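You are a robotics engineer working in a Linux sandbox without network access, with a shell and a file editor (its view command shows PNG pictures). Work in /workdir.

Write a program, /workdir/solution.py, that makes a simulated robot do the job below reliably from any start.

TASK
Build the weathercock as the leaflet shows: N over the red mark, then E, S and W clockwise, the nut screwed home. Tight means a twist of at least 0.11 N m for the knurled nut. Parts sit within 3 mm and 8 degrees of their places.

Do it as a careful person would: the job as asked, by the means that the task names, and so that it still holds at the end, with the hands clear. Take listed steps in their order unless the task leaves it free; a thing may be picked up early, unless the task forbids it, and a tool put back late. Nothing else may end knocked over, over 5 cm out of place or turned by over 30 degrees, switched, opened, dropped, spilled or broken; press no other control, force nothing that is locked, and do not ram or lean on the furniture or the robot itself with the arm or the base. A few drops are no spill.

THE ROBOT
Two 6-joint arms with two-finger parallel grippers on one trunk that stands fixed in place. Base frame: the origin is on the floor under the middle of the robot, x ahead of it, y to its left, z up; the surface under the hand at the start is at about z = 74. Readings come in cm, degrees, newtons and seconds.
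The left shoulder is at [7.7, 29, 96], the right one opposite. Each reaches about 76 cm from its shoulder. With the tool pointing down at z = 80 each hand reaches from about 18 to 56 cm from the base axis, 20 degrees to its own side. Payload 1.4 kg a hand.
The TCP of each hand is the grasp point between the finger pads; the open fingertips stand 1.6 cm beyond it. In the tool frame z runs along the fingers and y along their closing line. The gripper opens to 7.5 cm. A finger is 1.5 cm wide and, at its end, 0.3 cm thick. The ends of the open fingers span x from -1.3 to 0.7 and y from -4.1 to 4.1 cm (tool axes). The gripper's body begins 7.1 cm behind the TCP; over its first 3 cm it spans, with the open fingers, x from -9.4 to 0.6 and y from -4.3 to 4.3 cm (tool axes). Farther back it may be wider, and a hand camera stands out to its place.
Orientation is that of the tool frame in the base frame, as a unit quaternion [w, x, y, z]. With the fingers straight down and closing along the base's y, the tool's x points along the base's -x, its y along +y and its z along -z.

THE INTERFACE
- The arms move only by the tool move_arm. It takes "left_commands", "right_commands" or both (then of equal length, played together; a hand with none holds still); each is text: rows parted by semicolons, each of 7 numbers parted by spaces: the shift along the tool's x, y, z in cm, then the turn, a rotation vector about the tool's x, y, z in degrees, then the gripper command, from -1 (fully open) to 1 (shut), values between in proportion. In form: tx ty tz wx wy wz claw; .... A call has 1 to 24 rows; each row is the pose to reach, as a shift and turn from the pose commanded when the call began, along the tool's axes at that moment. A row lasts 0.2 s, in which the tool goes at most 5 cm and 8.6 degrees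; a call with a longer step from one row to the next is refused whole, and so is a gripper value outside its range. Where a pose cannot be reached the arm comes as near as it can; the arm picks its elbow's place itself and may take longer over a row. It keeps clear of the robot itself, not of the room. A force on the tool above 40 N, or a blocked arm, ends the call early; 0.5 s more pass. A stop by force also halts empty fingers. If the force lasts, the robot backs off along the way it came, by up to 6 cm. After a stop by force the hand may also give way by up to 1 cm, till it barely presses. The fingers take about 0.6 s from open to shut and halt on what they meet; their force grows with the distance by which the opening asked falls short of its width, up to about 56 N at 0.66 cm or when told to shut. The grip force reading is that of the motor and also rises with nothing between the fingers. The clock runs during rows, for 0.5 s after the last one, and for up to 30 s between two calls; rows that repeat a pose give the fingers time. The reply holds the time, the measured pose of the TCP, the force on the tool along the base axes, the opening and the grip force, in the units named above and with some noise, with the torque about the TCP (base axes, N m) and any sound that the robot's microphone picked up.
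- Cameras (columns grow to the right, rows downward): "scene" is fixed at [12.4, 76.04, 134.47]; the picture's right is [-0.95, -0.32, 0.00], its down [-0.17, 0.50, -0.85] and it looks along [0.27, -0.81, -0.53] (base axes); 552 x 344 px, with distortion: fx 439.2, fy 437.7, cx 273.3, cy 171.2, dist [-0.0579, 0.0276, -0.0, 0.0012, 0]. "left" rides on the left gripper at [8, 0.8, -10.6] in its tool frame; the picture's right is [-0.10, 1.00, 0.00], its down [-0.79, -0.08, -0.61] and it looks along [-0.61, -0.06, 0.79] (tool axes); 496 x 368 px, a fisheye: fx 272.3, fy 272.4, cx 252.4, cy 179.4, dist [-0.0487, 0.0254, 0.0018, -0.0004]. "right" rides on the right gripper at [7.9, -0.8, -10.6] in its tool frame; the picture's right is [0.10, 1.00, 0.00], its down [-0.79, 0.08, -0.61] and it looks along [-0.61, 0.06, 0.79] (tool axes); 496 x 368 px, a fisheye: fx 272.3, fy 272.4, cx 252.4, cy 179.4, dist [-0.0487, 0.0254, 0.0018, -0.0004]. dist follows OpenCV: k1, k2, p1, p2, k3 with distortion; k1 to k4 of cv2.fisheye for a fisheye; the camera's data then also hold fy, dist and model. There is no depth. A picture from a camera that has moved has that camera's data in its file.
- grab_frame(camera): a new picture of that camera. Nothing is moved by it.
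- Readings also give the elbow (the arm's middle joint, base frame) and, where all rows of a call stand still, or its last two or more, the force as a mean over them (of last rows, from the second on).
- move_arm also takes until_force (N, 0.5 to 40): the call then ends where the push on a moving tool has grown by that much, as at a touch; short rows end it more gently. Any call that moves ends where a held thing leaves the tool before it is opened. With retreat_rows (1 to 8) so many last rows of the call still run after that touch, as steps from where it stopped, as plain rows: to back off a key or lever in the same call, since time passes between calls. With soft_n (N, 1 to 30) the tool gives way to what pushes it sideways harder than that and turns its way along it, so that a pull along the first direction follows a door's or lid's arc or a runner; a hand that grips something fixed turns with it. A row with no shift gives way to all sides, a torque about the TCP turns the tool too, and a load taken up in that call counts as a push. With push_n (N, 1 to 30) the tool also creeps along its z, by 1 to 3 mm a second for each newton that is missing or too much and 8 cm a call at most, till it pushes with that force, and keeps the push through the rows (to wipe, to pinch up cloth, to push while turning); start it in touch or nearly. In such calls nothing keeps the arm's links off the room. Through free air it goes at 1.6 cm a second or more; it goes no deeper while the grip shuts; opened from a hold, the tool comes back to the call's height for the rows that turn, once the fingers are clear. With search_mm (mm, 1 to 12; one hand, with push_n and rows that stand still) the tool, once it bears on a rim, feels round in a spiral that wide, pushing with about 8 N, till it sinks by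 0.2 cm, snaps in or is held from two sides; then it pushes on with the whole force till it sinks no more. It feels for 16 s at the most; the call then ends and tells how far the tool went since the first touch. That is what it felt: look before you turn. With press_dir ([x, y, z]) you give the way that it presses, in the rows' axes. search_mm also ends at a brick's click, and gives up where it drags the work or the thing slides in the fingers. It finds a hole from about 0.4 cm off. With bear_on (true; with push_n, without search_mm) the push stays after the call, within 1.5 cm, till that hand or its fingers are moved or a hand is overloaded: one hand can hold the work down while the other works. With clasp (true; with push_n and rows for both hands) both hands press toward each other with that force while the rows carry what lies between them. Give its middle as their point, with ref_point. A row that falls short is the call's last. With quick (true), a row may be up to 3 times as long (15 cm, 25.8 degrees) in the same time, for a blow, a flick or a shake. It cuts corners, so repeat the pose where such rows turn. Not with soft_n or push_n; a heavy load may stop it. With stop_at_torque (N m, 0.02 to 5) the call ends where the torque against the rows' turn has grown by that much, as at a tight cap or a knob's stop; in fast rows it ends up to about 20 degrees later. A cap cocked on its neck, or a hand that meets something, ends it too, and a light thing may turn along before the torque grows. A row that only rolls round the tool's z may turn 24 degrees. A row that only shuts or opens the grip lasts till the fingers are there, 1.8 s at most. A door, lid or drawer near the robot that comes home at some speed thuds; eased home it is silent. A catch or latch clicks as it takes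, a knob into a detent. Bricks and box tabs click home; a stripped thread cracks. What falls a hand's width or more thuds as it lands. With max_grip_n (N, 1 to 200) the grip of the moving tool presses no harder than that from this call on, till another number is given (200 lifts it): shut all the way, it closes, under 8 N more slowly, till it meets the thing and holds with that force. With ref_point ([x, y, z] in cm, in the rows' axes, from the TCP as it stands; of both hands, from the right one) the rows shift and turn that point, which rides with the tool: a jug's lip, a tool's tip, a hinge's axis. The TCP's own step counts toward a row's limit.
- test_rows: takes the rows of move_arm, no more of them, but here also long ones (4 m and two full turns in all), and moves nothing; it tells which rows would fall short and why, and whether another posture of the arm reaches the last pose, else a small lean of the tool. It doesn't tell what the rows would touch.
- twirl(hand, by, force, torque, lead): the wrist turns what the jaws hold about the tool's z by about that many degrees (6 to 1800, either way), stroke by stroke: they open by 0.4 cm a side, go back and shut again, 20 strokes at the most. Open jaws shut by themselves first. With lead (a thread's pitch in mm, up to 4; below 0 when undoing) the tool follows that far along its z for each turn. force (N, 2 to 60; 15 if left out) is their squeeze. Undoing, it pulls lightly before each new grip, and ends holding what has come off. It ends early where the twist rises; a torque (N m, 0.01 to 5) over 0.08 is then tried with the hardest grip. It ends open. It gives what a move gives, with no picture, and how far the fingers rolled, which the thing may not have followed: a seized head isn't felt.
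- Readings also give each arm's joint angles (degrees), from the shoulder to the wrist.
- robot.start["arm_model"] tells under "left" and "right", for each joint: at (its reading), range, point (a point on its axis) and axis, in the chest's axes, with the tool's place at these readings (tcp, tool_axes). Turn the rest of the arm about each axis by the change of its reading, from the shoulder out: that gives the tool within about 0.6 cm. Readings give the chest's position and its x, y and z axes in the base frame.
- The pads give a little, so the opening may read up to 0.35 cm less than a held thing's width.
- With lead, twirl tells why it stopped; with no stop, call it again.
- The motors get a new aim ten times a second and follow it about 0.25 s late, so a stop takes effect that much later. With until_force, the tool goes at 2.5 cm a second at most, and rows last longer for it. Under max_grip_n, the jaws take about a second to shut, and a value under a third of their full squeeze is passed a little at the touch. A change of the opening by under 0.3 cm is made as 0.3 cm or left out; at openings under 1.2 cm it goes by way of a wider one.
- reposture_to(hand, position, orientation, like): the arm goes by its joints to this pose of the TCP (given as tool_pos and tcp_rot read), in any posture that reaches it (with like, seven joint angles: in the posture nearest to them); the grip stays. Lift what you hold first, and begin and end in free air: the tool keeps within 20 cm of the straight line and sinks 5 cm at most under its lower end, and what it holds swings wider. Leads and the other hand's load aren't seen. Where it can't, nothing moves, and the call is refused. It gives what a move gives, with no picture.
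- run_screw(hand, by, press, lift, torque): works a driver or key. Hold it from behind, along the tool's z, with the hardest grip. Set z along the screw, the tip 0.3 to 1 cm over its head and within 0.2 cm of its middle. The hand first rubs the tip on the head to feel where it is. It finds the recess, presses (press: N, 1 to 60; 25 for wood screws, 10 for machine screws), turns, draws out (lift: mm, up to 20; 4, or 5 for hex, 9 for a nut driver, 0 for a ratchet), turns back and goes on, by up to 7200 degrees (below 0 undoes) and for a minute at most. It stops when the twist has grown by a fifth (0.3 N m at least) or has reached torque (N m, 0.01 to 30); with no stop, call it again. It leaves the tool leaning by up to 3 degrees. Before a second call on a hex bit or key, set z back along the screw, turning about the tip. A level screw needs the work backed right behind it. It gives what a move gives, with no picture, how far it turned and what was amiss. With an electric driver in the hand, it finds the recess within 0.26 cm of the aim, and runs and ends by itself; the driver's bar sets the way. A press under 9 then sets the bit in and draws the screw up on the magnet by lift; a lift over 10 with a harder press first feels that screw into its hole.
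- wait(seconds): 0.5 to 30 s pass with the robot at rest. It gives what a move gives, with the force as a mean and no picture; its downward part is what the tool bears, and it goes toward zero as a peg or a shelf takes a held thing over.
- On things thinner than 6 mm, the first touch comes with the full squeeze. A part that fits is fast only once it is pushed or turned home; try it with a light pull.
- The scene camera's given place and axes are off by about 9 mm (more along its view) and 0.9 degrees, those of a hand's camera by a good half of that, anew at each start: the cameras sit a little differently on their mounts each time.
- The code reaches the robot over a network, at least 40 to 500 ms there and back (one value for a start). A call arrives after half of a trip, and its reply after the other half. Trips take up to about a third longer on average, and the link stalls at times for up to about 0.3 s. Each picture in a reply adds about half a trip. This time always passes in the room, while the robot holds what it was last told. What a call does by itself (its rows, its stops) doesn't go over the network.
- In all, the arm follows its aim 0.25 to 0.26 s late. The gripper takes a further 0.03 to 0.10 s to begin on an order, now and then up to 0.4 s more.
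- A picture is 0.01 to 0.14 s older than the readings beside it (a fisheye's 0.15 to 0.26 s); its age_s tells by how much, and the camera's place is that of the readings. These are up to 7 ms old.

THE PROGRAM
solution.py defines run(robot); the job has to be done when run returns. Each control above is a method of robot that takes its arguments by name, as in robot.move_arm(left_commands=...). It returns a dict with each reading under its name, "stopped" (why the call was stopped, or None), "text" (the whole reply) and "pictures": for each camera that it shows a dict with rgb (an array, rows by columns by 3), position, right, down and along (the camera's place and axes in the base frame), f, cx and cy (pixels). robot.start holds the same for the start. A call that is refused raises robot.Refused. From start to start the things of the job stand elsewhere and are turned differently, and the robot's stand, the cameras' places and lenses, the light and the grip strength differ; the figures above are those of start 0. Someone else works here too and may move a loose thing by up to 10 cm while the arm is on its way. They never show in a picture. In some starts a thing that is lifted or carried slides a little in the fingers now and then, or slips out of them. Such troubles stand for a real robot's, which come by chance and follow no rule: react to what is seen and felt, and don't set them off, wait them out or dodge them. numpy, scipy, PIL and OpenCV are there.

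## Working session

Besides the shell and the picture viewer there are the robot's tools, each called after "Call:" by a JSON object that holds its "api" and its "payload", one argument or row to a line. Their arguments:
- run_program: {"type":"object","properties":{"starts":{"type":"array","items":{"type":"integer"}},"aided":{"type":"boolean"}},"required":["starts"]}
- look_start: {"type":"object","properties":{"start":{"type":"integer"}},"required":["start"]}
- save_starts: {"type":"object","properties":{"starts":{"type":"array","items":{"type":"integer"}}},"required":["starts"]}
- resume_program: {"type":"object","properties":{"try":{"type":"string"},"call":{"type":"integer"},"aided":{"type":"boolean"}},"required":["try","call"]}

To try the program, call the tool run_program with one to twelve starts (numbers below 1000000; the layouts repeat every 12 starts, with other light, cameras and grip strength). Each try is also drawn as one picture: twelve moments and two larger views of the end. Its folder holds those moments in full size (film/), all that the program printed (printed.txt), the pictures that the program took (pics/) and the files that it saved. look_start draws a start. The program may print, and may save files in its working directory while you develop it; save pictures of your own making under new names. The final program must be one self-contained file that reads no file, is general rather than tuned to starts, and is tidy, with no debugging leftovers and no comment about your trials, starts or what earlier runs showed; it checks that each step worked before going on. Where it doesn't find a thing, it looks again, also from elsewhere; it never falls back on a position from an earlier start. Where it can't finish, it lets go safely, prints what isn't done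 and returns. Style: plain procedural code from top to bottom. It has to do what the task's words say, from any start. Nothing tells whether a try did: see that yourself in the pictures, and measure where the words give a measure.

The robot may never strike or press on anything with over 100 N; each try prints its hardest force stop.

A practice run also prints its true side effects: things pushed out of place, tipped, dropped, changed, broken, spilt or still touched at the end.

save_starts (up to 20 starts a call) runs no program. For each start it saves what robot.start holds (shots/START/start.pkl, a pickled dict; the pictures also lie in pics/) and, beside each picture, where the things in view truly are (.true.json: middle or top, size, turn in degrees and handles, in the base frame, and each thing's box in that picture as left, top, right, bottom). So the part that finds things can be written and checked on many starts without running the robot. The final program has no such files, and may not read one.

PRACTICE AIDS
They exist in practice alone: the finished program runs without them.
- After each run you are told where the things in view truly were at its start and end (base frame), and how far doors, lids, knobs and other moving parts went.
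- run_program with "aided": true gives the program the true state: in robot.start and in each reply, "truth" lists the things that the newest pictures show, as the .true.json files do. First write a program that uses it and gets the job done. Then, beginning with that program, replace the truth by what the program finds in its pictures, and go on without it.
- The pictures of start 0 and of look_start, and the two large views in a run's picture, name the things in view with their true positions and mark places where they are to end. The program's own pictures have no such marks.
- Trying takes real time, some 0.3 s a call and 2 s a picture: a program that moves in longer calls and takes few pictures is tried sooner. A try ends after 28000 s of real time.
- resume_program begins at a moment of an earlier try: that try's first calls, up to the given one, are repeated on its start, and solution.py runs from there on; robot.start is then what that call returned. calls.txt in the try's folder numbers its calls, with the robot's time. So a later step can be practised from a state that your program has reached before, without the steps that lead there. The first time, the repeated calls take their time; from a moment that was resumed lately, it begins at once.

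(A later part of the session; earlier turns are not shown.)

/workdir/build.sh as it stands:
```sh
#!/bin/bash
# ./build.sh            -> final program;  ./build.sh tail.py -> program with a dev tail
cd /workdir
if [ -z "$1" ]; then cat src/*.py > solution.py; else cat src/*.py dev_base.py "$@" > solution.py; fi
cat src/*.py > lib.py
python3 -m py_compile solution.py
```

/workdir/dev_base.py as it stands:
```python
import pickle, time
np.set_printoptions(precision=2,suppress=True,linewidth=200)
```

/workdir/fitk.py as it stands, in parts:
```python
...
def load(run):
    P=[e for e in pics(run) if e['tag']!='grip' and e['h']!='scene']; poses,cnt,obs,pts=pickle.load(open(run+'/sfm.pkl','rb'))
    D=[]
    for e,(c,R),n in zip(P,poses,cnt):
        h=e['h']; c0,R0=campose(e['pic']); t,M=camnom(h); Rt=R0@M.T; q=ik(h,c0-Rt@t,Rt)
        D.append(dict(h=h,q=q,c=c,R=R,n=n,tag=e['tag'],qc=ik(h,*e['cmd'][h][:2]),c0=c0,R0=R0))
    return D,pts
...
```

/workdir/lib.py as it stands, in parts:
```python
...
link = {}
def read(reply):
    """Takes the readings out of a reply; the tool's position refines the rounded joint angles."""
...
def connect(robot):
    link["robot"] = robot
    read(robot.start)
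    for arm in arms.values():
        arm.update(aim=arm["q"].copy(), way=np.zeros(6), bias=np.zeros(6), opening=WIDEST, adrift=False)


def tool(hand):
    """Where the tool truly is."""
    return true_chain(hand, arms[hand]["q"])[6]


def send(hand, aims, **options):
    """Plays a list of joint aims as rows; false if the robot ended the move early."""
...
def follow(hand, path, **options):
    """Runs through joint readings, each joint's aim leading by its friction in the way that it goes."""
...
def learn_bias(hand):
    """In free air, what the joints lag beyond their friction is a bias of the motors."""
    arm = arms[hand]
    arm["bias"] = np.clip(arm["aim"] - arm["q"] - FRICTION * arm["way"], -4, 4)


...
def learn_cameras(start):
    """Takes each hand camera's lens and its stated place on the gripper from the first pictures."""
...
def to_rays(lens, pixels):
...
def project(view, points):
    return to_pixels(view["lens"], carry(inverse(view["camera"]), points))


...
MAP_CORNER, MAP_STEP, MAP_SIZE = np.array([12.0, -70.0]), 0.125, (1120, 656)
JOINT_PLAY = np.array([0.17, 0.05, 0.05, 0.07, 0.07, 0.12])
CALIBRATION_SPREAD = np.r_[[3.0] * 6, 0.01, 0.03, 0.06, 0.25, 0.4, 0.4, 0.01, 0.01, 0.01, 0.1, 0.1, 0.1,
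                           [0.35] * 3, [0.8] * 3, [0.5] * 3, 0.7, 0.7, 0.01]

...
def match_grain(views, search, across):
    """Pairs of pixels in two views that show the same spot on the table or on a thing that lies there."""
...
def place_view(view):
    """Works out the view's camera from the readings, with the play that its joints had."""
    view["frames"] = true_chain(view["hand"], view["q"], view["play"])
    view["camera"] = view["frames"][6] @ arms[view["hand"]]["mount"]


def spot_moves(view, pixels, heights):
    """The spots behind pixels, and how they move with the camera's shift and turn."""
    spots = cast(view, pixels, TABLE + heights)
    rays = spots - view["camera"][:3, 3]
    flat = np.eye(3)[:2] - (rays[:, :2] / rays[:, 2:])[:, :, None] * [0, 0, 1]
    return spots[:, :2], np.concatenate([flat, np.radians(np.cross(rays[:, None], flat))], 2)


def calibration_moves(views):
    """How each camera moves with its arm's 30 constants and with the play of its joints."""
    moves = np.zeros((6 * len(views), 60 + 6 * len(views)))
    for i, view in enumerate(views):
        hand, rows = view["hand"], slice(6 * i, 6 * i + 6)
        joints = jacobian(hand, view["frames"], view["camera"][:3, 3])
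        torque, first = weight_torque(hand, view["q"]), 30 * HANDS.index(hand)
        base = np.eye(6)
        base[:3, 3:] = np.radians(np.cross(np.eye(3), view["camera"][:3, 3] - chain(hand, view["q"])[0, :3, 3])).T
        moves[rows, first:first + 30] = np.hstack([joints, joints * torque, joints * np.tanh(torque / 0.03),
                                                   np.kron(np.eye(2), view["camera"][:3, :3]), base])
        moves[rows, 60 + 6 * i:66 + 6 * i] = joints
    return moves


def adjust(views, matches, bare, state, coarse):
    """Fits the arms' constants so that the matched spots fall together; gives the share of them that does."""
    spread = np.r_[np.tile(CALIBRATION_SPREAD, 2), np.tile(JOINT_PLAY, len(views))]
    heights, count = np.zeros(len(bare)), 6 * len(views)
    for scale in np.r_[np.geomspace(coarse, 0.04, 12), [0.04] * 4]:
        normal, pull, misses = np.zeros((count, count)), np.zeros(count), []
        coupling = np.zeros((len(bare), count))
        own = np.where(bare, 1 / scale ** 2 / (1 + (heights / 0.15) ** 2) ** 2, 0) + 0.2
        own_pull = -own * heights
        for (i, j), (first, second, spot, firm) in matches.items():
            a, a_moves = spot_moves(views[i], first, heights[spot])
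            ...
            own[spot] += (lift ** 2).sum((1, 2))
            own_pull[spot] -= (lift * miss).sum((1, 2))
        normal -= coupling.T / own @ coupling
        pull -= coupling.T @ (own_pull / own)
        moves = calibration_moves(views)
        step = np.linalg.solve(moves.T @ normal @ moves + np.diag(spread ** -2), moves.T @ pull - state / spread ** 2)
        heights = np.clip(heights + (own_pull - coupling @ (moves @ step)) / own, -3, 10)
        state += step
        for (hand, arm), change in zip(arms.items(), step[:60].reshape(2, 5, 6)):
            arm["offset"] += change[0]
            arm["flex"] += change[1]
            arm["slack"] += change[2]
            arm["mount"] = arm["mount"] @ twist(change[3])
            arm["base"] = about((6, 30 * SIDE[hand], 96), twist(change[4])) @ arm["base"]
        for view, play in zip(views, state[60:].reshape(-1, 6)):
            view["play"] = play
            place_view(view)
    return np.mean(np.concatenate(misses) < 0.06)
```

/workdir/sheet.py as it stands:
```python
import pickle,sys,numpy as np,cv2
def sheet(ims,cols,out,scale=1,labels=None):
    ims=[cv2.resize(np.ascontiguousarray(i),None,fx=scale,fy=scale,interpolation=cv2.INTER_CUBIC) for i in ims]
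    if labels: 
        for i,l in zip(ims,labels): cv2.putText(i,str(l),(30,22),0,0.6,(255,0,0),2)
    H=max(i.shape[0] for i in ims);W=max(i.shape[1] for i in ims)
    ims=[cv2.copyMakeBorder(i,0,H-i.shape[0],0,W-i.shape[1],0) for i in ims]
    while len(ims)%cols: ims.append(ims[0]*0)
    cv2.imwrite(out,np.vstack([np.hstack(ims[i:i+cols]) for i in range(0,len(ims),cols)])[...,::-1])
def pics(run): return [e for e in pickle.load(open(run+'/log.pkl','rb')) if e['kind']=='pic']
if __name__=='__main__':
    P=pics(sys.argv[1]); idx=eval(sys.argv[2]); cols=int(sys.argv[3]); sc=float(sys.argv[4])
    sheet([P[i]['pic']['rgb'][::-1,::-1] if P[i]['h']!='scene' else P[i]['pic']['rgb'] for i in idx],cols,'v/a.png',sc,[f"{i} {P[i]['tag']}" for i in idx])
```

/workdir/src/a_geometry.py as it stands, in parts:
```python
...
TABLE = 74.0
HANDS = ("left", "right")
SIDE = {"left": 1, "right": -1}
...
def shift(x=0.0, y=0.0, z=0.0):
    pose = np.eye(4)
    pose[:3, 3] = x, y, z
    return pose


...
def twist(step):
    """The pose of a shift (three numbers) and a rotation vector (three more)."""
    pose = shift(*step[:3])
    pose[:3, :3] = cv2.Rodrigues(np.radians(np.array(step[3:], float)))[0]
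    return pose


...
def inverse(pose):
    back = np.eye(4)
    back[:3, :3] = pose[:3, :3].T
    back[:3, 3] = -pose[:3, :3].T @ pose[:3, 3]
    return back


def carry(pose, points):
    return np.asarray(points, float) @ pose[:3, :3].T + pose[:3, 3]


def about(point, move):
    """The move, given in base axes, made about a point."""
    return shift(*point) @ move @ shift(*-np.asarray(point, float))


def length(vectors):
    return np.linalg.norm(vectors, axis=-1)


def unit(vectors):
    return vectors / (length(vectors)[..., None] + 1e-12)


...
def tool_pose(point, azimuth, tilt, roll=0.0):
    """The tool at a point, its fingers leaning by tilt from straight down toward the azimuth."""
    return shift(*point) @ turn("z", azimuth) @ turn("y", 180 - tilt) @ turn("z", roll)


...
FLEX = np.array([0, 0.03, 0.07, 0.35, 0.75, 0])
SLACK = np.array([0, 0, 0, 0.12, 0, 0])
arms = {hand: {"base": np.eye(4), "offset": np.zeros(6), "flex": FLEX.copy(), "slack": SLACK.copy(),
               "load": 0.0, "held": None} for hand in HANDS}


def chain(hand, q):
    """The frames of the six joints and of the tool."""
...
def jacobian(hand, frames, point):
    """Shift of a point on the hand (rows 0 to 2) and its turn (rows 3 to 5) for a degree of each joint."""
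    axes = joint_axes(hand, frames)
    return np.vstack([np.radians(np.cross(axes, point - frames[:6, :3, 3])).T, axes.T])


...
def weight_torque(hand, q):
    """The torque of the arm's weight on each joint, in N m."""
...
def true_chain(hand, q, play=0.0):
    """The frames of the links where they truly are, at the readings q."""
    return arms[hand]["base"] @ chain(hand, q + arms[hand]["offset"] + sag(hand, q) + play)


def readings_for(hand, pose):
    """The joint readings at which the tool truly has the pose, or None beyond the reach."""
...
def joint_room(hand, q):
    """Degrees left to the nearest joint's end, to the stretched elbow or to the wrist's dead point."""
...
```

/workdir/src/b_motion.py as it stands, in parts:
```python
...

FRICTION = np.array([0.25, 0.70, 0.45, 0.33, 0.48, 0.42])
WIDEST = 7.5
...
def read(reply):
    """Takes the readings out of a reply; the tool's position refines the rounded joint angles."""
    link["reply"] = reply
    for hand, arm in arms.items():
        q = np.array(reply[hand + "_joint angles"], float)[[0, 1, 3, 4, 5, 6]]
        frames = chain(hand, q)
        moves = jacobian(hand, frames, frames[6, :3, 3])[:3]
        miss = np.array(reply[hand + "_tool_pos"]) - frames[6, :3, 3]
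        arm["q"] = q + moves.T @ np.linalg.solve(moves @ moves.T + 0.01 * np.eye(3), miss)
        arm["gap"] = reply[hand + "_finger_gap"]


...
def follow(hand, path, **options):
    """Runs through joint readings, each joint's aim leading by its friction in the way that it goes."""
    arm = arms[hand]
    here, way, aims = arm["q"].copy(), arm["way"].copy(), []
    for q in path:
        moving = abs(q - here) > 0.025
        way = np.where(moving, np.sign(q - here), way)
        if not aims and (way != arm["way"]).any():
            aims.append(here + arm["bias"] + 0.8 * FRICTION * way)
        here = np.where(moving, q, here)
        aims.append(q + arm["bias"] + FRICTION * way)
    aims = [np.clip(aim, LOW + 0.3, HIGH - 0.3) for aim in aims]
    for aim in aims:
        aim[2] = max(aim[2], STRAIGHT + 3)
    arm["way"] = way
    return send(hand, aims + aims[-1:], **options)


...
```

```bash
cd /workdir && python3 - <<'E'
s=open('src/a_geometry.py').read()
s=s.replace('''arms = {hand: {"base": np.eye(4), "offset": np.zeros(6), "flex": FLEX.copy(), "slack": SLACK.copy(),
               "load": 0.0, "held": None} for hand in HANDS}
''','''arms = {hand: {"stand": np.eye(4), "offset": np.zeros(6), "flex": FLEX.copy(), "slack": SLACK.copy(),
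               "load": 0.0, "held": None} for hand in HANDS}
''').replace('["base"]','["stand"]')
open('src/a_geometry.py','w').write(s)
s=open('src/e_calibration.py').read()
a=s.index('def calibration_moves'); b=s.index('def adjust')
s=s[:a]+'''def calibration_moves(views):
    """How each camera moves with its arm's 24 constants, with the robot's stand and with the play of its joints."""
    moves = np.zeros((6 * len(views), 54 + 6 * len(views)))
    for i, view in enumerate(views):
        hand, eye, rows = view["hand"], view["camera"][:3, 3], slice(6 * i, 6 * i + 6)
        joints, torque = jacobian(hand, view["frames"], eye), weight_torque(hand, view["q"])
        first = 24 * HANDS.index(hand)
        moves[rows, first:first + 24] = np.hstack([joints, joints * torque, joints * np.tanh(torque / 0.03),
                                                   np.kron(np.eye(2), view["camera"][:3, :3])])
        moves[rows, 48:54] = np.eye(6)
        moves[6 * i:6 * i + 3, 51:54] = np.radians(np.cross(np.eye(3), eye - (0, 0, TABLE))).T
        moves[rows, 54 + 6 * i:60 + 6 * i] = joints
    return moves


'''+s[b:]
s=s.replace('''        for (hand, arm), change in zip(arms.items(), step[:60].reshape(2, 5, 6)):
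''','''        for arm, change in zip(arms.values(), step[:48].reshape(2, 4, 6)):
''').replace('''            arm["base"] = about((6, 30 * SIDE[hand], 96), twist(change[4])) @ arm["base"]
''','''            arm["stand"] = about((0, 0, TABLE), twist(step[48:54])) @ arm["stand"]
''').replace('state[60:]','state[54:]')
s=s.replace('''CALIBRATION_SPREAD = np.r_[[3.0] * 6, 0.01, 0.03, 0.06, 0.25, 0.4, 0.4, 0.01, 0.01, 0.01, 0.1, 0.1, 0.1,
                           [0.35] * 3, [0.8] * 3, [0.5] * 3, 0.7, 0.7, 0.01]''','''ARM_SPREAD = np.r_[[3.0] * 6, 0.01, 0.02, 0.04, 0.2, 0.3, 0.2, 0.01, 0.01, 0.01, 0.07, 0.07, 0.05, [0.35] * 3, [0.8] * 3]
STAND_SPREAD = np.array([0.001, 0.001, 1.0, 1.0, 1.0, 0.001])''')
s=s.replace('np.r_[np.tile(CALIBRATION_SPREAD, 2), np.tile','np.r_[ARM_SPREAD, ARM_SPREAD, STAND_SPREAD, np.tile')
s=s.replace('JOINT_PLAY = np.array([0.17,','JOINT_PLAY = np.array([0.1,')
open('src/e_calibration.py','w').write(s)
E
./build.sh; cat > design.py <<'E'
from lib import *
import pickle
np.set_printoptions(precision=2,suppress=True,linewidth=200)
learn_cameras(pickle.load(open('shots/0/start.pkl','rb')))
rng=np.random.default_rng(1); h='left'; lens=arms[h]['lens']
G=np.dstack(np.meshgrid(np.arange(25,76,3.),np.arange(-40,52,3.))).reshape(-1,2); G=np.c_[G,np.full(len(G),74.)]
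def seen(v):
    p=project(v,G); r=G-v['camera'][:3,3]
    ok=(p[:,0]>15)&(p[:,0]<480)&(p[:,1]>15)&(p[:,1]<(np.where(abs(p[:,0]-250)<185,np.where(abs(p[:,0]-235)<55,290,135),350)))&(length(r)<58)&(unit(r)[:,2]<-.42)&(carry(inverse(v['camera']),G)[:,2]>0)
    return ok
def moves(q,pt=None):
    v=dict(hand=h,q=q,play=np.zeros(6),lens=lens); place_view(v)
    M=calibration_moves([v]); return v,np.c_[M[:,:24],M[:,48:54]],M[:,54:]
C=[]
while len(C)<2500:
    p=(rng.integers(11,31)*2,rng.integers(-3,27)*2,rng.choice([99,99,102,106]),rng.integers(-18,18)*10,rng.integers(0,8)*10,rng.integers(-18,18)*10)
    T=tool_pose(p[:3],*p[3:]); q=readings_for(h,T)
    if joint_room(h,q)<7 or np.hypot(p[0]-6,p[1]-30)<22: continue
    v,M,J=moves(q)
    if v['camera'][2,3]<100 or v['frames'][5][1,3]<-5: continue
    ok=seen(v)
    if ok.sum()<70: continue
    px=project(v,G[ok]); _,mv=spot_moves(v,px,np.zeros(len(px))); mv=mv.reshape(-1,6); I=mv.T@mv/.15**2
    S=np.linalg.inv(I)+J@np.diag(JOINT_PLAY**2)@J.T
    C.append((p,q,M.T@np.linalg.solve(S,M),ok))
W=[]
while len(W)<200:
    T=tool_pose((rng.uniform(30,66),rng.uniform(-5,45),rng.uniform(75,95)),rng.uniform(-90,30),rng.uniform(10,90),rng.uniform(-100,100)); q=readings_for(h,T)
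    if joint_room(h,q)>2: W.append(moves(q)[1]*np.array([1,1,1,.2,.2,.2])[:,None])
W=np.vstack(W); W=W.T@W/200
P0=np.diag(np.r_[ARM_SPREAD,STAND_SPREAD]**-2.); 
# gauge: the turn about the upright is free
def cost(S):
    I=P0+sum(C[i][2] for i in S); cov=sum(C[i][3].astype(int) for i in S)[G[:,1]>-8]
    return np.trace(W@np.linalg.inv(I))+.02*np.mean(np.maximum(0,3-cov)**2)
S=list(range(13))
for it in range(3):
    for k in range(len(S)):
        S[k]=min(range(len(C)),key=lambda c:cost(S[:k]+[c]+S[k+1:]) if c not in S[:k]+S[k+1:] else 9)
    print(cost(S)**.5)
q0=np.array([30,14,87,78,90,30]); order=S[:]
def tl(o): Q=np.array([q0]+[C[i][1] for i in o]); return (abs(np.diff(Q,axis=0))*[1.5,1.5,1.5,1,1,1]).max(1).sum()
for _ in range(20000):
    i,j=sorted(rng.integers(0,len(S)+1,2)); o=order[:i]+order[i:j][::-1]+order[j:]
    if tl(o)<=tl(order): order=o
for i in order: print(tuple(map(int,C[i][0])),C[i][1].round(0),C[i][3].sum())
print([tuple(int(x) for x in C[i][1].round(0)) for i in order])
E
time python3 design.py
```

```text
0.06823718955509576
0.0653400320656259
0.06472480732250903
(60, 16, 99, -20, 20, -120) [  9.  49.  36.  74.  86. 110.] 144
(38, 2, 99, -30, 10, -30) [38. 35. 55. 79. 91. 38.] 229
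(44, -6, 99, -40, 30, -10) [43. 42. 47. 60. 91. 12.] 187
(48, 52, 99, -30, 30, 40) [-32.  30.  65.  69.  64. -98.] 151
(46, 20, 99, 50, 10, 170) [ 24.  27.  71.  79. 100. -96.] 193
(38, 10, 99, 30, 50, 170) [ 56.  16. 104.  54. 140. -86.] 248
(36, 16, 99, 10, 70, 120) [ 55.  -6. 146. -10. 148. -84.] 188
(26, 42, 99, 20, 70, 80) [-21. -78. 167.  20.  89. -80.] 87
(28, 36, 99, -60, 40, 160) [-51.  -5. 122.  79.  53.  83.] 168
(40, 24, 99, -70, 70, -180) [-20.  14. 122.  43.  20.  91.] 123
(34, 10, 99, -100, 50, 160) [  9.   8. 114.  59.  40. 108.] 206
(40, 24, 99, -20, 70, -120) [ -9. -19. 160. -30.  63. 109.] 122
(30, 0, 99, -10, 70, -80) [ 67. -11. 144. -10. 142. 108.] 115
[(9, 49, 36, 74, 86, 110), (38, 35, 55, 79, 91, 38), (43, 42, 47, 60, 91, 12), (-32, 30, 65, 69, 64, -98), (24, 27, 71, 79, 100, -96), (56, 16, 104, 54, 140, -86), (55, -6, 146, -10, 148, -84), (-21, -78, 167, 20, 89, -80), (-51, -5, 122, 79, 53, 83), (-20, 14, 122, 43, 20, 91), (9, 8, 114, 59, 40, 108), (-9, -19, 160, -30, 63, 109), (67, -11, 144, -10, 142, 108)]
real	0m9.531s
user	0m9.655s
sys	0m0.064s
```

```bash
cd /workdir && sed -i "s/if joint_room(h,q)<7 or/if joint_room(h,q)<7 or q[1]<-30 or/" design.py && python3 - <<'E'
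s=open('design.py').read()
s=s.replace("def tl(o): Q=np.array([q0]+[C[i][1] for i in o]); return (abs(np.diff(Q,axis=0))*[1.5,1.5,1.5,1,1,1]).max(1).sum()",
'''import functools
@functools.cache
def leg(i,j):
    a=q0 if i<0 else C[i][1]; b=C[j][1]; lo=min(carry(chain(h,a+(b-a)*t)[6],[[0,4,1.6],[0,-4,1.6],[10,0,-10],[0,0,0]])[:,2].min() for t in np.linspace(0,1,9))
    return (abs(a-b)*[1.5,1.5,1.5,1,1,1]).max()+100*max(0,96.5-lo)
def tl(o): return sum(leg(i,j) for i,j in zip([-1]+o,o))''')
s+="print([round(leg(i,j)) for i,j in zip([-1]+order,order)])\n"
open('design.py','w').write(s)
E
python3 design.py
python3 - <<'E'
s=open('/workdir/src/b_motion.py').read()
s=s.replace("FRICTION = np.array([0.25, 0.70, 0.45, 0.33, 0.48, 0.42])","FRICTION = np.array([0.42, 0.70, 0.45, 0.33, 0.48, 0.42])\nBACKLASH = 0.16")
s=s.replace('''        arm["q"] = q + moves.T @ np.linalg.solve(moves @ moves.T + 0.01 * np.eye(3), miss)
''','''        q += moves.T @ np.linalg.solve(moves @ moves.T + 0.01 * np.eye(3), miss)
        q[0] = np.clip(arm.get("swing", q[0]), q[0] - BACKLASH, q[0] + BACKLASH)
        arm["q"], arm["swing"] = q, q[0]
''').replace('''the tool's position refines the rounded joint angles."""''','''the tool's position refines the rounded joint angles.

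    The first joint has backlash: the arm's swing follows its motor only once that is taken up.
    """''')
s=s.replace('''        here = np.where(moving, q, here)
''','''        if moving[0] and way[0] * (here[0] - arm["swing"]) < 0:
            arm["swing"] = here[0]
        here = np.where(moving, q, here)
''')
open('/workdir/src/b_motion.py','w').write(s)
E
```

```text
0.06842446020597516
0.0658457735129511
0.06515374404121131
(32, 18, 99, -10, 30, 10) [ 29. -14. 116.  48. 100.   7.] 224
(30, 0, 99, -10, 70, -80) [ 67. -11. 144. -10. 142. 108.] 115
(60, 26, 99, 10, 20, -90) [  1.  46.  41.  73.  94. 100.] 110
(38, 12, 99, -70, 70, -150) [  3.   3. 140. -11.  30. 111.] 170
(22, 46, 99, -20, 60, -170) [-88.   4. 129.  76.  34.  47.] 140
(50, 10, 99, -30, 20, -10) [23. 44. 40. 75. 88.  4.] 196
(44, -6, 99, -40, 30, -10) [43. 42. 47. 60. 91. 12.] 187
(36, 16, 99, 10, 70, 120) [ 55.  -6. 146. -10. 148. -84.] 188
(44, 26, 99, 70, 50, -170) [ 30.  26.  91.  74. 139. -85.] 163
(32, 22, 99, 50, 70, 110) [ 51.  19. 111.  78. 158.   9.] 156
(46, 20, 99, 50, 10, 170) [ 24.  27.  71.  79. 100. -96.] 193
(40, 22, 99, -60, 30, 60) [   9.   -4.  109.   54.   67. -107.] 162
(48, 48, 99, -10, 70, 90) [ -32.    3.  135.  -23.   51. -107.] 74
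[(29, -14, 116, 48, 100, 7), (67, -11, 144, -10, 142, 108), (1, 46, 41, 73, 94, 100), (3, 3, 140, -11, 30, 111), (-88, 4, 129, 76, 34, 47), (23, 44, 40, 75, 88, 4), (43, 42, 47, 60, 91, 12), (55, -6, 146, -10, 148, -84), (30, 26, 91, 74, 139, -85), (51, 19, 111, 78, 158, 9), (24, 27, 71, 79, 100, -96), (9, -4, 109, 54, 67, -107), (-32, 3, 135, -23, 51, -107)]
[44, 342, 279, 170, 431, 382, 29, 308, 182, 227, 238, 86, 324]
```

```bash
cd /workdir && cat > dev_cal.py <<'E'
POSES=[(29, -14, 116, 48, 100, 7), (67, -11, 144, -10, 142, 108), (1, 46, 41, 73, 94, 100), (3, 3, 140, -11, 30, 111), (-70, 4, 125, 76, 40, 57), (23, 44, 40, 75, 88, 4), (43, 42, 47, 60, 91, 12), (55, -6, 146, -10, 148, -84), (30, 26, 91, 74, 139, -85), (51, 19, 111, 78, 158, 9), (24, 27, 71, 79, 100, -96), (9, -4, 109, 54, 67, -107), (-32, 3, 135, -23, 51, -107)]
PARK=np.array([-35.,-15,110,60,90,0])
VIEWS=[]
def lowest(h,q): return carry(true_chain(h,q)[6],[[0,4,1.6],[0,-4,1.6],[10,0,-10],[0,0,0],[-9,4,-7],[-9,-4,-7]])[:,2].min()
def goq(h,q,floor=97):
    q=np.array(q,float); q0=arms[h]['q']; n=max(3,int(abs(q-q0).max()/4.5)+1); ts=(1-np.cos(np.pi*np.arange(1,n+1)/n))/2
    floor=min(floor,lowest(h,q0)-.3,lowest(h,q)-.3)
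    for b in np.arange(0,60,3):
        path=[q0+(q-q0)*t-np.array([0,b,0,0,0,0])*np.sin(np.pi*t)**.6 if t<1-1e-9 else q for t in ts]
        if min(lowest(h,p) for p in path)>=floor: break
    ok=follow(h,path)
    if not ok: print('STOP',link['reply']['text'][-400:])
    learn_bias(h); return ok
def snap(h,tag=''):
    r=link['robot'].grab_frame(camera=h); p=r['pictures'][h]
    v=dict(hand=h,rgb=p['rgb'],q=arms[h]['q'].copy(),lens=arms[h]['lens'],play=np.zeros(6),tag=tag,state={k:(arms[k]['q'].copy(),arms[k]['gap']) for k in HANDS},truth=r.get('truth'))
    place_view(v); VIEWS.append(v); return v
def dev_calibrate():
    goq('right',PARK); views=[]
    for h in HANDS:
        own=[]
        for q in POSES: goq(h,q); own.append(snap(h,'cal'))
        goq(h,PARK)
        st=np.array([v['rgb'].max(2) for v in own]); m=(np.percentile(st,60,axis=0)<85).astype(np.uint8)
        m=cv2.morphologyEx(m,cv2.MORPH_CLOSE,np.ones((15,15),np.uint8)); m[330:,100:400]=1
        for v in own: v['clear']=(cv2.dilate(m,np.ones((7,7),np.uint8))==0).astype(np.uint8)
        views+=own
    state=np.zeros(54+6*len(views))
    for search,across,coarse in ((24,False,3),(32,True,3),(10,True,.3)):
        m,bare=match_grain(views,search,across); print(adjust(views,m,bare,state,coarse),sum(len(x[0]) for x in m.values()))
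    print(state[:54].reshape(9,6)); print(state[54:].reshape(-1,6).std(0))
    return views
def save(): pickle.dump((VIEWS,arms),open('views.pkl','wb'))
E
cat > e6.py <<'E'
def camera_pose(h,target,direction,dist,spin,px):
    r=to_rays(arms[h]['lens'],px); R=Rotation.align_vectors([direction],[r])[0].as_matrix(); R=Rotation.from_rotvec(direction*spin,degrees=True).as_matrix()@R
    C=shift(*(target-direction*dist)); C[:3,:3]=R; return C@inverse(arms[h]['mount'])
def cloud(h,q):
    F=true_chain(h,q); return np.vstack([np.linspace(F[2][:3,3],F[3][:3,3],8),F[4:6,:3,3],carry(F[6],[[0,3,0],[0,-3,0],[-4,3,-8],[-4,-3,-8],[8,0,-10],[3,0,-12]])])
def run(robot):
    connect(robot); learn_cameras(robot.start); dev_calibrate(); save()
    rng=np.random.default_rng(0)
    for a,b in (('left','right'),('right','left')):
        s=SIDE[a]; goq(b,PARK)
        for n,(p,az,tilt,roll) in enumerate([((38,8,97),-40,30,0),((38,8,97),-40,30,80),((38,8,97),-40,30,-100),((40,6,97),-70,75,0),((40,6,97),-70,75,100),((40,6,97),-70,75,-90),((42,6,97),10,70,90),((42,6,97),10,70,-60),((42,6,97),10,70,0)] if a=='left' else [((38,8,97),-40,30,0),((40,6,97),-70,75,100),((42,6,97),10,70,-60)]):
            T=tool_pose((p[0],p[1]*s,p[2]),az*s,tilt,roll*s); q=readings_for(a,T)
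            if joint_room(a,q)<1: print('skip',p,az,tilt,roll,q); continue
            if length(cloud(a,q)[:,None]-cloud(b,arms[b]['q'])).min()<22: goq(b,PARK*[.3,1,1,1,1,1])
            goq(a,q,95); T=tool(a); target=carry(T,[-1,0,-6]); c=[]
            for _ in range(4000):
                d=unit(rng.normal(size=3)); 
                if d[2]>.15: continue
                qq=readings_for(b,camera_pose(b,target,d,25,rng.uniform(-180,180),(252,115)))
                if joint_room(b,qq)>4 and qq[1]>-40 and lowest(b,qq)>95.5 and tool(b)[0,3]<62 and length(cloud(a,q)[:,None]-cloud(b,qq)).min()>13: c.append((d,qq))
            if not c: continue
            for w in ([1,0,0],[-1,0,0],[0,0,-1]):
                d,qq=max(c,key=lambda x:x[0]@w-abs(x[1]-arms[b]['q']).max()/500)
                if min(length(cloud(a,q)[:,None]-cloud(b,arms[b]['q']+(qq-arms[b]['q'])*t)).min() for t in np.linspace(0,1,12))<11: goq(b,PARK*[.3,1,1,1,1,1])
                if min(length(cloud(a,q)[:,None]-cloud(b,arms[b]['q']+(qq-arms[b]['q'])*t)).min() for t in np.linspace(0,1,12))<11: continue
                goq(b,qq,95.5); snap(b,'other')
            goq(b,np.r_[arms[b]['q'][0]-25,arms[b]['q'][1:]])
        goq(b,PARK); goq(a,POSES[0])
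        for g in (7.5,5,2.5,1,0,7.5):
            arms[a]['opening']=g; send(a,[arms[a]['aim']]*4); snap(a,'grip')
        goq(a,PARK); save()
E
./build.sh dev_cal.py e6.py
```

```text
(no output)
```

Call:
{"api": "run_program", "payload": {
  "starts": [0],
  "aided": true
}}

```text
start 0: the program ran to its end; ended at 344 s after 118 calls; force stops 0; side effects: none; picture: runs/008_start0/film.png
truly, at the start (base frame, cm): large copper ball middle [54.5, 34.2, 76.3], turned -177.0 degrees; compass hub middle [29.0, -3.4, 75.5], turned -35.0 degrees; north arm middle [60.9, 13.8, 74.6], turned 27.0 degrees; east arm middle [44.9, 14.4, 74.6], turned -1.0 degrees; south arm middle [34.9, 16.6, 74.6], turned -29.0 degrees; west arm middle [43.0, -3.2, 74.6], turned -67.0 degrees; small copper ball middle [47.5, -29.6, 75.6], turned 73.0 degrees; bearing ring middle [55.6, -23.0, 74.4], turned -138.0 degrees; wind arrow middle [27.9, -21.9, 75.2], turned 45.0 degrees; copper cockerel middle [64.9, -26.6, 79.1], turned -64.0 degrees; knurled nut middle [59.1, -15.2, 74.6], turned -43.0 degrees; weathercock foot middle [54.0, -4.0, 83.8], turned -90.0 degrees
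truly, at the end (base frame, cm): large copper ball middle [54.5, 34.2, 76.3], turned -177.0 degrees; compass hub middle [29.0, -3.4, 75.5], turned -35.0 degrees; north arm middle [60.9, 13.8, 74.6], turned 27.0 degrees; east arm middle [44.9, 14.4, 74.6], turned -1.0 degrees; south arm middle [34.9, 16.6, 74.6], turned -29.0 degrees; west arm middle [43.0, -3.2, 74.6], turned -67.0 degrees; small copper ball middle [47.5, -29.6, 75.6], turned 73.0 degrees; bearing ring middle [55.6, -23.0, 74.4], turned -138.0 degrees; wind arrow middle [27.9, -21.9, 75.2], turned 45.0 degrees; copper cockerel middle [64.9, -26.6, 79.1], turned -64.0 degrees; knurled nut middle [59.1, -15.2, 74.6], turned -43.0 degrees
0.565752128666036 6342
0.6023642033504968 13789
0.676091116735601 16199
[[ 1.01 -0.16 -0.31  1.61 -0.43 -1.65]
 [ 0.    0.01 -0.03 -0.07 -0.02  0.02]
 [ 0.   -0.   -0.   -0.01  0.02  0.03]
 [ 0.34  0.26  0.54  0.3   0.23 -0.15]
 [-0.3   0.42 -0.74  4.8   2.77  2.81]
 [ 0.    0.   -0.03 -0.05 -0.19  0.02]
 [ 0.    0.   -0.   -0.    0.06  0.03]
 [ 0.02  0.15  0.37 -0.1  -0.23  0.03]
 [-0.    0.   -0.52  0.06 -0.64 -0.  ]]
[0.07 0.04 0.03 0.06 0.06 0.09]
skip (40, 6, 97) -70 75 100 [  22.83    1.73  150.33  -45.29   41.65 -118.34]
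```

```bash
cd /workdir; cat > t_sheet.py <<'E'
import pickle,sys
from sheet import sheet
V,A=pickle.load(open(sys.argv[1]+'/views.pkl','rb'))
idx=[i for i,v in enumerate(V) if eval(sys.argv[2])]
print(idx)
sheet([V[i]['rgb'][::-1,::-1] for i in idx],int(sys.argv[3]),'v/a.png',float(sys.argv[4]),[f"{i} {V[i]['hand'][0]} {V[i]['tag']}" for i in idx])
E
python3 t_sheet.py runs/008_start0 "v['tag']=='other' and v['hand']=='right'" 5 0.8
```

```text
[]Traceback (most recent call last):
  File "/workdir/t_sheet.py", line 6, in <module>
    sheet([V[i]['rgb'][::-1,::-1] for i in idx],int(sys.argv[3]),'v/a.png',float(sys.argv[4]),[f"{i} {V[i]['hand'][0]} {V[i]['tag']}" for i in idx])
    ~~~~~^^^^^^^^^^^^^^^^^^^^^^^^^^^^^^^^^^^^^^^^^^^^^^^^^^^^^^^^^^^^^^^^^^^^^^^^^^^^^^^^^^^^^^^^^^^^^^^^^^^^^^^^^^^^^^^^^^^^^^^^^^^^^^^^^^^^^^^^^^^
  File "/workdir/sheet.py", line 6, in sheet
    H=max(i.shape[0] for i in ims);W=max(i.shape[1] for i in ims)
ValueError: max() iterable argument is empty
```

View /workdir/v/a.png

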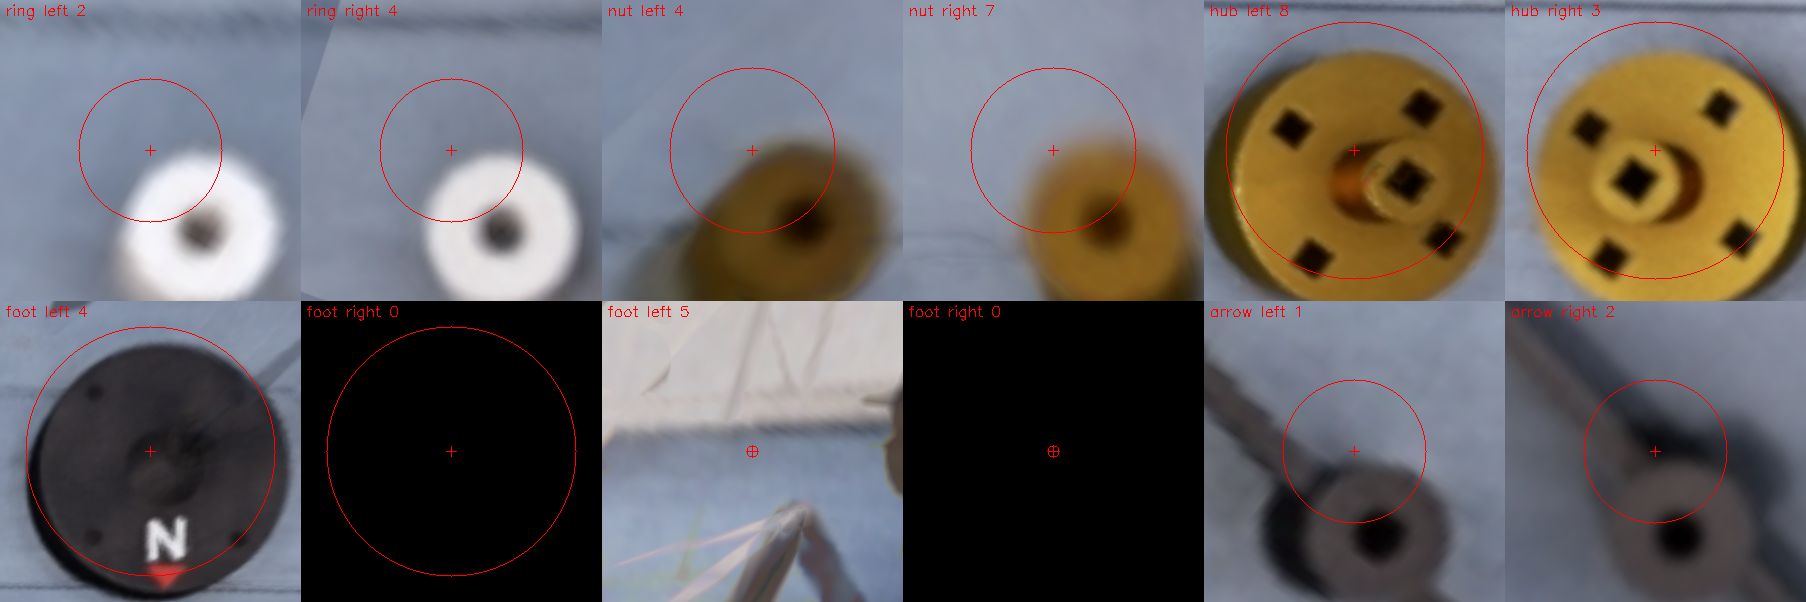

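```bash
cd /workdir && cat >> dev_cal.py <<'E'
def load_cal(path):
    V,A=pickle.load(open(path,'rb'))
    for h in HANDS:
        for k in ('stand','offset','flex','slack','mount'): arms[h][k]=A[h][k]
    return V
E
python3 - <<'E'
s=open('/workdir/e6.py').read()
s=s.replace("dev_calibrate(); save()","import os; print(os.getcwd(),os.cpu_count(),os.path.exists('/workdir/runs')); load_cal('/workdir/runs/008_start0/views.pkl')")
s=s.replace(".min()>13:",".min()>9:").replace("<11","<8").replace("d,25,","d,28,").replace("(252,115)","(252,105)").replace("            if not c: continue","            print(len(c))\n            if not c: continue").replace("range(4000)","range(8000)").replace("d[2]>.15","d[2]>.05").replace("(40,6,97),-70,75,100","(40,6,97),-70,75,90").replace(",97)",",96)").replace("95.5","94.8").replace("goq(a,q,95)","goq(a,q,94.8)")
open('/workdir/e6.py','w').write(s)
E
./build.sh dev_cal.py e6.py
```

```text
(no output)
```

Call:
{"api": "run_program", "payload": {
  "starts": [0],
  "aided": true
}}

```text
start 0: the program ran to its end; ended at 509 s after 168 calls; force stops 1, the hardest at 40 N; side effects: none; picture: runs/009_start0/film.png
truly, at the start (base frame, cm): large copper ball middle [54.5, 34.2, 76.3], turned -177.0 degrees; compass hub middle [29.0, -3.4, 75.5], turned -35.0 degrees; north arm middle [60.9, 13.8, 74.6], turned 27.0 degrees; east arm middle [44.9, 14.4, 74.6], turned -1.0 degrees; south arm middle [34.9, 16.6, 74.6], turned -29.0 degrees; west arm middle [43.0, -3.2, 74.6], turned -67.0 degrees; small copper ball middle [47.5, -29.6, 75.6], turned 73.0 degrees; bearing ring middle [55.6, -23.0, 74.4], turned -138.0 degrees; wind arrow middle [27.9, -21.9, 75.2], turned 45.0 degrees; copper cockerel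 middle [64.9, -26.6, 79.1], turned -64.0 degrees; knurled nut middle [59.1, -15.2, 74.6], turned -43.0 degrees; weathercock foot middle [54.0, -4.0, 83.8], turned -90.0 degrees
truly, at the end (base frame, cm): large copper ball middle [54.5, 34.2, 76.3], turned -177.0 degrees; compass hub middle [29.0, -3.4, 75.5], turned -35.0 degrees; north arm middle [60.9, 13.8, 74.6], turned 27.0 degrees; south arm middle [34.9, 16.6, 74.6], turned -29.0 degrees; west arm middle [43.0, -3.2, 74.6], turned -67.0 degrees; small copper ball middle [47.5, -29.6, 75.6], turned 73.0 degrees; bearing ring middle [55.6, -23.0, 74.4], turned -138.0 degrees; wind arrow middle [27.9, -21.9, 75.2], turned 45.0 degrees; copper cockerel middle [64.9, -26.6, 79.1], turned -64.0 degrees; knurled nut middle [59.1, -15.2, 74.6], turned -43.0 degrees
, 0.0], [0.0, 0.0, 1.0]]
94
479
521
STOP ow: [9.22, -19.9, 121.0]
right joints allow a turn about the tool's z of: [130.0, -120.0]
chest position: [0.01, -0.0, 96.0]
chest axes: [[1.0, 0.0, -0.0002], [0.0, 1.0, 0.0001], [0.0002, -0.0001, 1.0]]
stops so far: 1, the hardest at 40 N
stopped in row 21 (left hand): the force on the tool passed its limit at 40 N (the readings are from after the stop); the commanded pose is now the measured one
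418
142
STOP 0, 83.0, 65.0, 71.6, 51.6]
right_elbow: [7.69, -29.0, 122.41]
right hand out of reach, approached as far as the arm can: row 15 (row 15: the arm would meet the other arm; short by 2.2 cm and 3.0 degrees)
right joints allow a turn about the tool's z of: [0.0, -30.0]
chest position: [0.0, 0.01, 96.0]
chest axes: [[1.0, 0.0, 0.0], [0.0, 1.0, 0.0], [0.0, 0.0, 1.0]]
stops so far: 1, the hardest at 40 N
STOP .0, 83.4, 65.5, 67.2, 56.8]
right_elbow: [8.59, -28.52, 122.41]
right hand out of reach, approached as far as the arm can: row 5 (row 5: the arm would meet the other arm; short by 0.4 cm and 6.0 degrees)
right joints allow a turn about the tool's z of: [0.0, -30.0]
chest position: [0.0, 0.01, 96.0]
chest axes: [[1.0, 0.0, 0.0], [0.0, 1.0, 0.0], [0.0, 0.0, 1.0]]
stops so far: 1, the hardest at 40 N
STOP .0, 83.4, 65.5, 67.2, 56.8]
right_elbow: [8.59, -28.52, 122.41]
right hand out of reach, approached as far as the arm can: row 3 (row 3: the arm would meet the other arm; short by 0.7 cm and 4.0 degrees)
right joints allow a turn about the tool's z of: [0.0, -30.0]
chest position: [0.0, 0.01, 96.0]
chest axes: [[1.0, 0.0, 0.0], [0.0, 1.0, 0.0], [0.0, 0.0, 1.0]]
stops so far: 1, the hardest at 40 N
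155
STOP .0, 93.2, 49.2, 73.7, 62.2]
right_elbow: [6.51, -29.6, 122.41]
right hand out of reach, approached as far as the arm can: row 18 (row 18: the arm would meet the other arm; short by 0.7 cm and 1.0 degrees)
right joints allow a turn about the tool's z of: [50.0, 0.0]
chest position: [0.0, 0.01, 96.0]
chest axes: [[1.0, 0.0, 0.0], [0.0, 1.0, 0.0], [0.0, 0.0, 1.0]]
stops so far: 1, the hardest at 40 N
206
421
522
245
STOP rce: [-1.0, -2.3, -0.7]
right_torque: [0.01, 0.01, 0.06]
right_finger_gap: 7.49
right_gripper_force: 0.0
right_joint angles: [47.4, 3.6, 0.0, 133.0, -14.8, 138.8, 85.5]
right_elbow: [8.49, -27.3, 122.32]
left joints allow a turn about the tool's z of: [20.0, -30.0]
chest position: [0.0, 0.01, 96.0]
chest axes: [[1.0, 0.0, 0.0], [0.0, 1.0, 0.0], [0.0, 0.0, 1.0]]
stops so far: 1, the hardest at 40 N
```

```bash
cd /workdir; head -c 300 runs/009_start0/printed.txt; grep -c . runs/009_start0/calls.txt; sed -n 1,3p runs/009_start0/calls.txt | cut -c1-300; python3 t_sheet.py runs/009_start0 "v['tag']=='other'" 6 0.66
```

```text
/workdir/runs/009_start0 2 True
445
351
STOP .1
right_joint angles: [35.1, 10.5, 0.0, 74.7, 66.6, 53.1, -110.8]
right_elbow: [11.61, -26.1, 122.0]
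right hand out of reach, approached as far as the arm can: row 8 (row 8: the arm would meet the other arm; short by 0.3 cm and 2.0 degrees)
right joints 168
1 3.5 s move_arm
2 7.1 s move_arm
3 10.3 s move_arm
[0, 1, 2, 3, 4, 5, 6, 7, 8, 9, 10, 11, 12, 13, 14, 15, 16, 17, 18, 19, 20, 21, 22, 29, 30, 31, 32, 33, 34, 35, 36]
```

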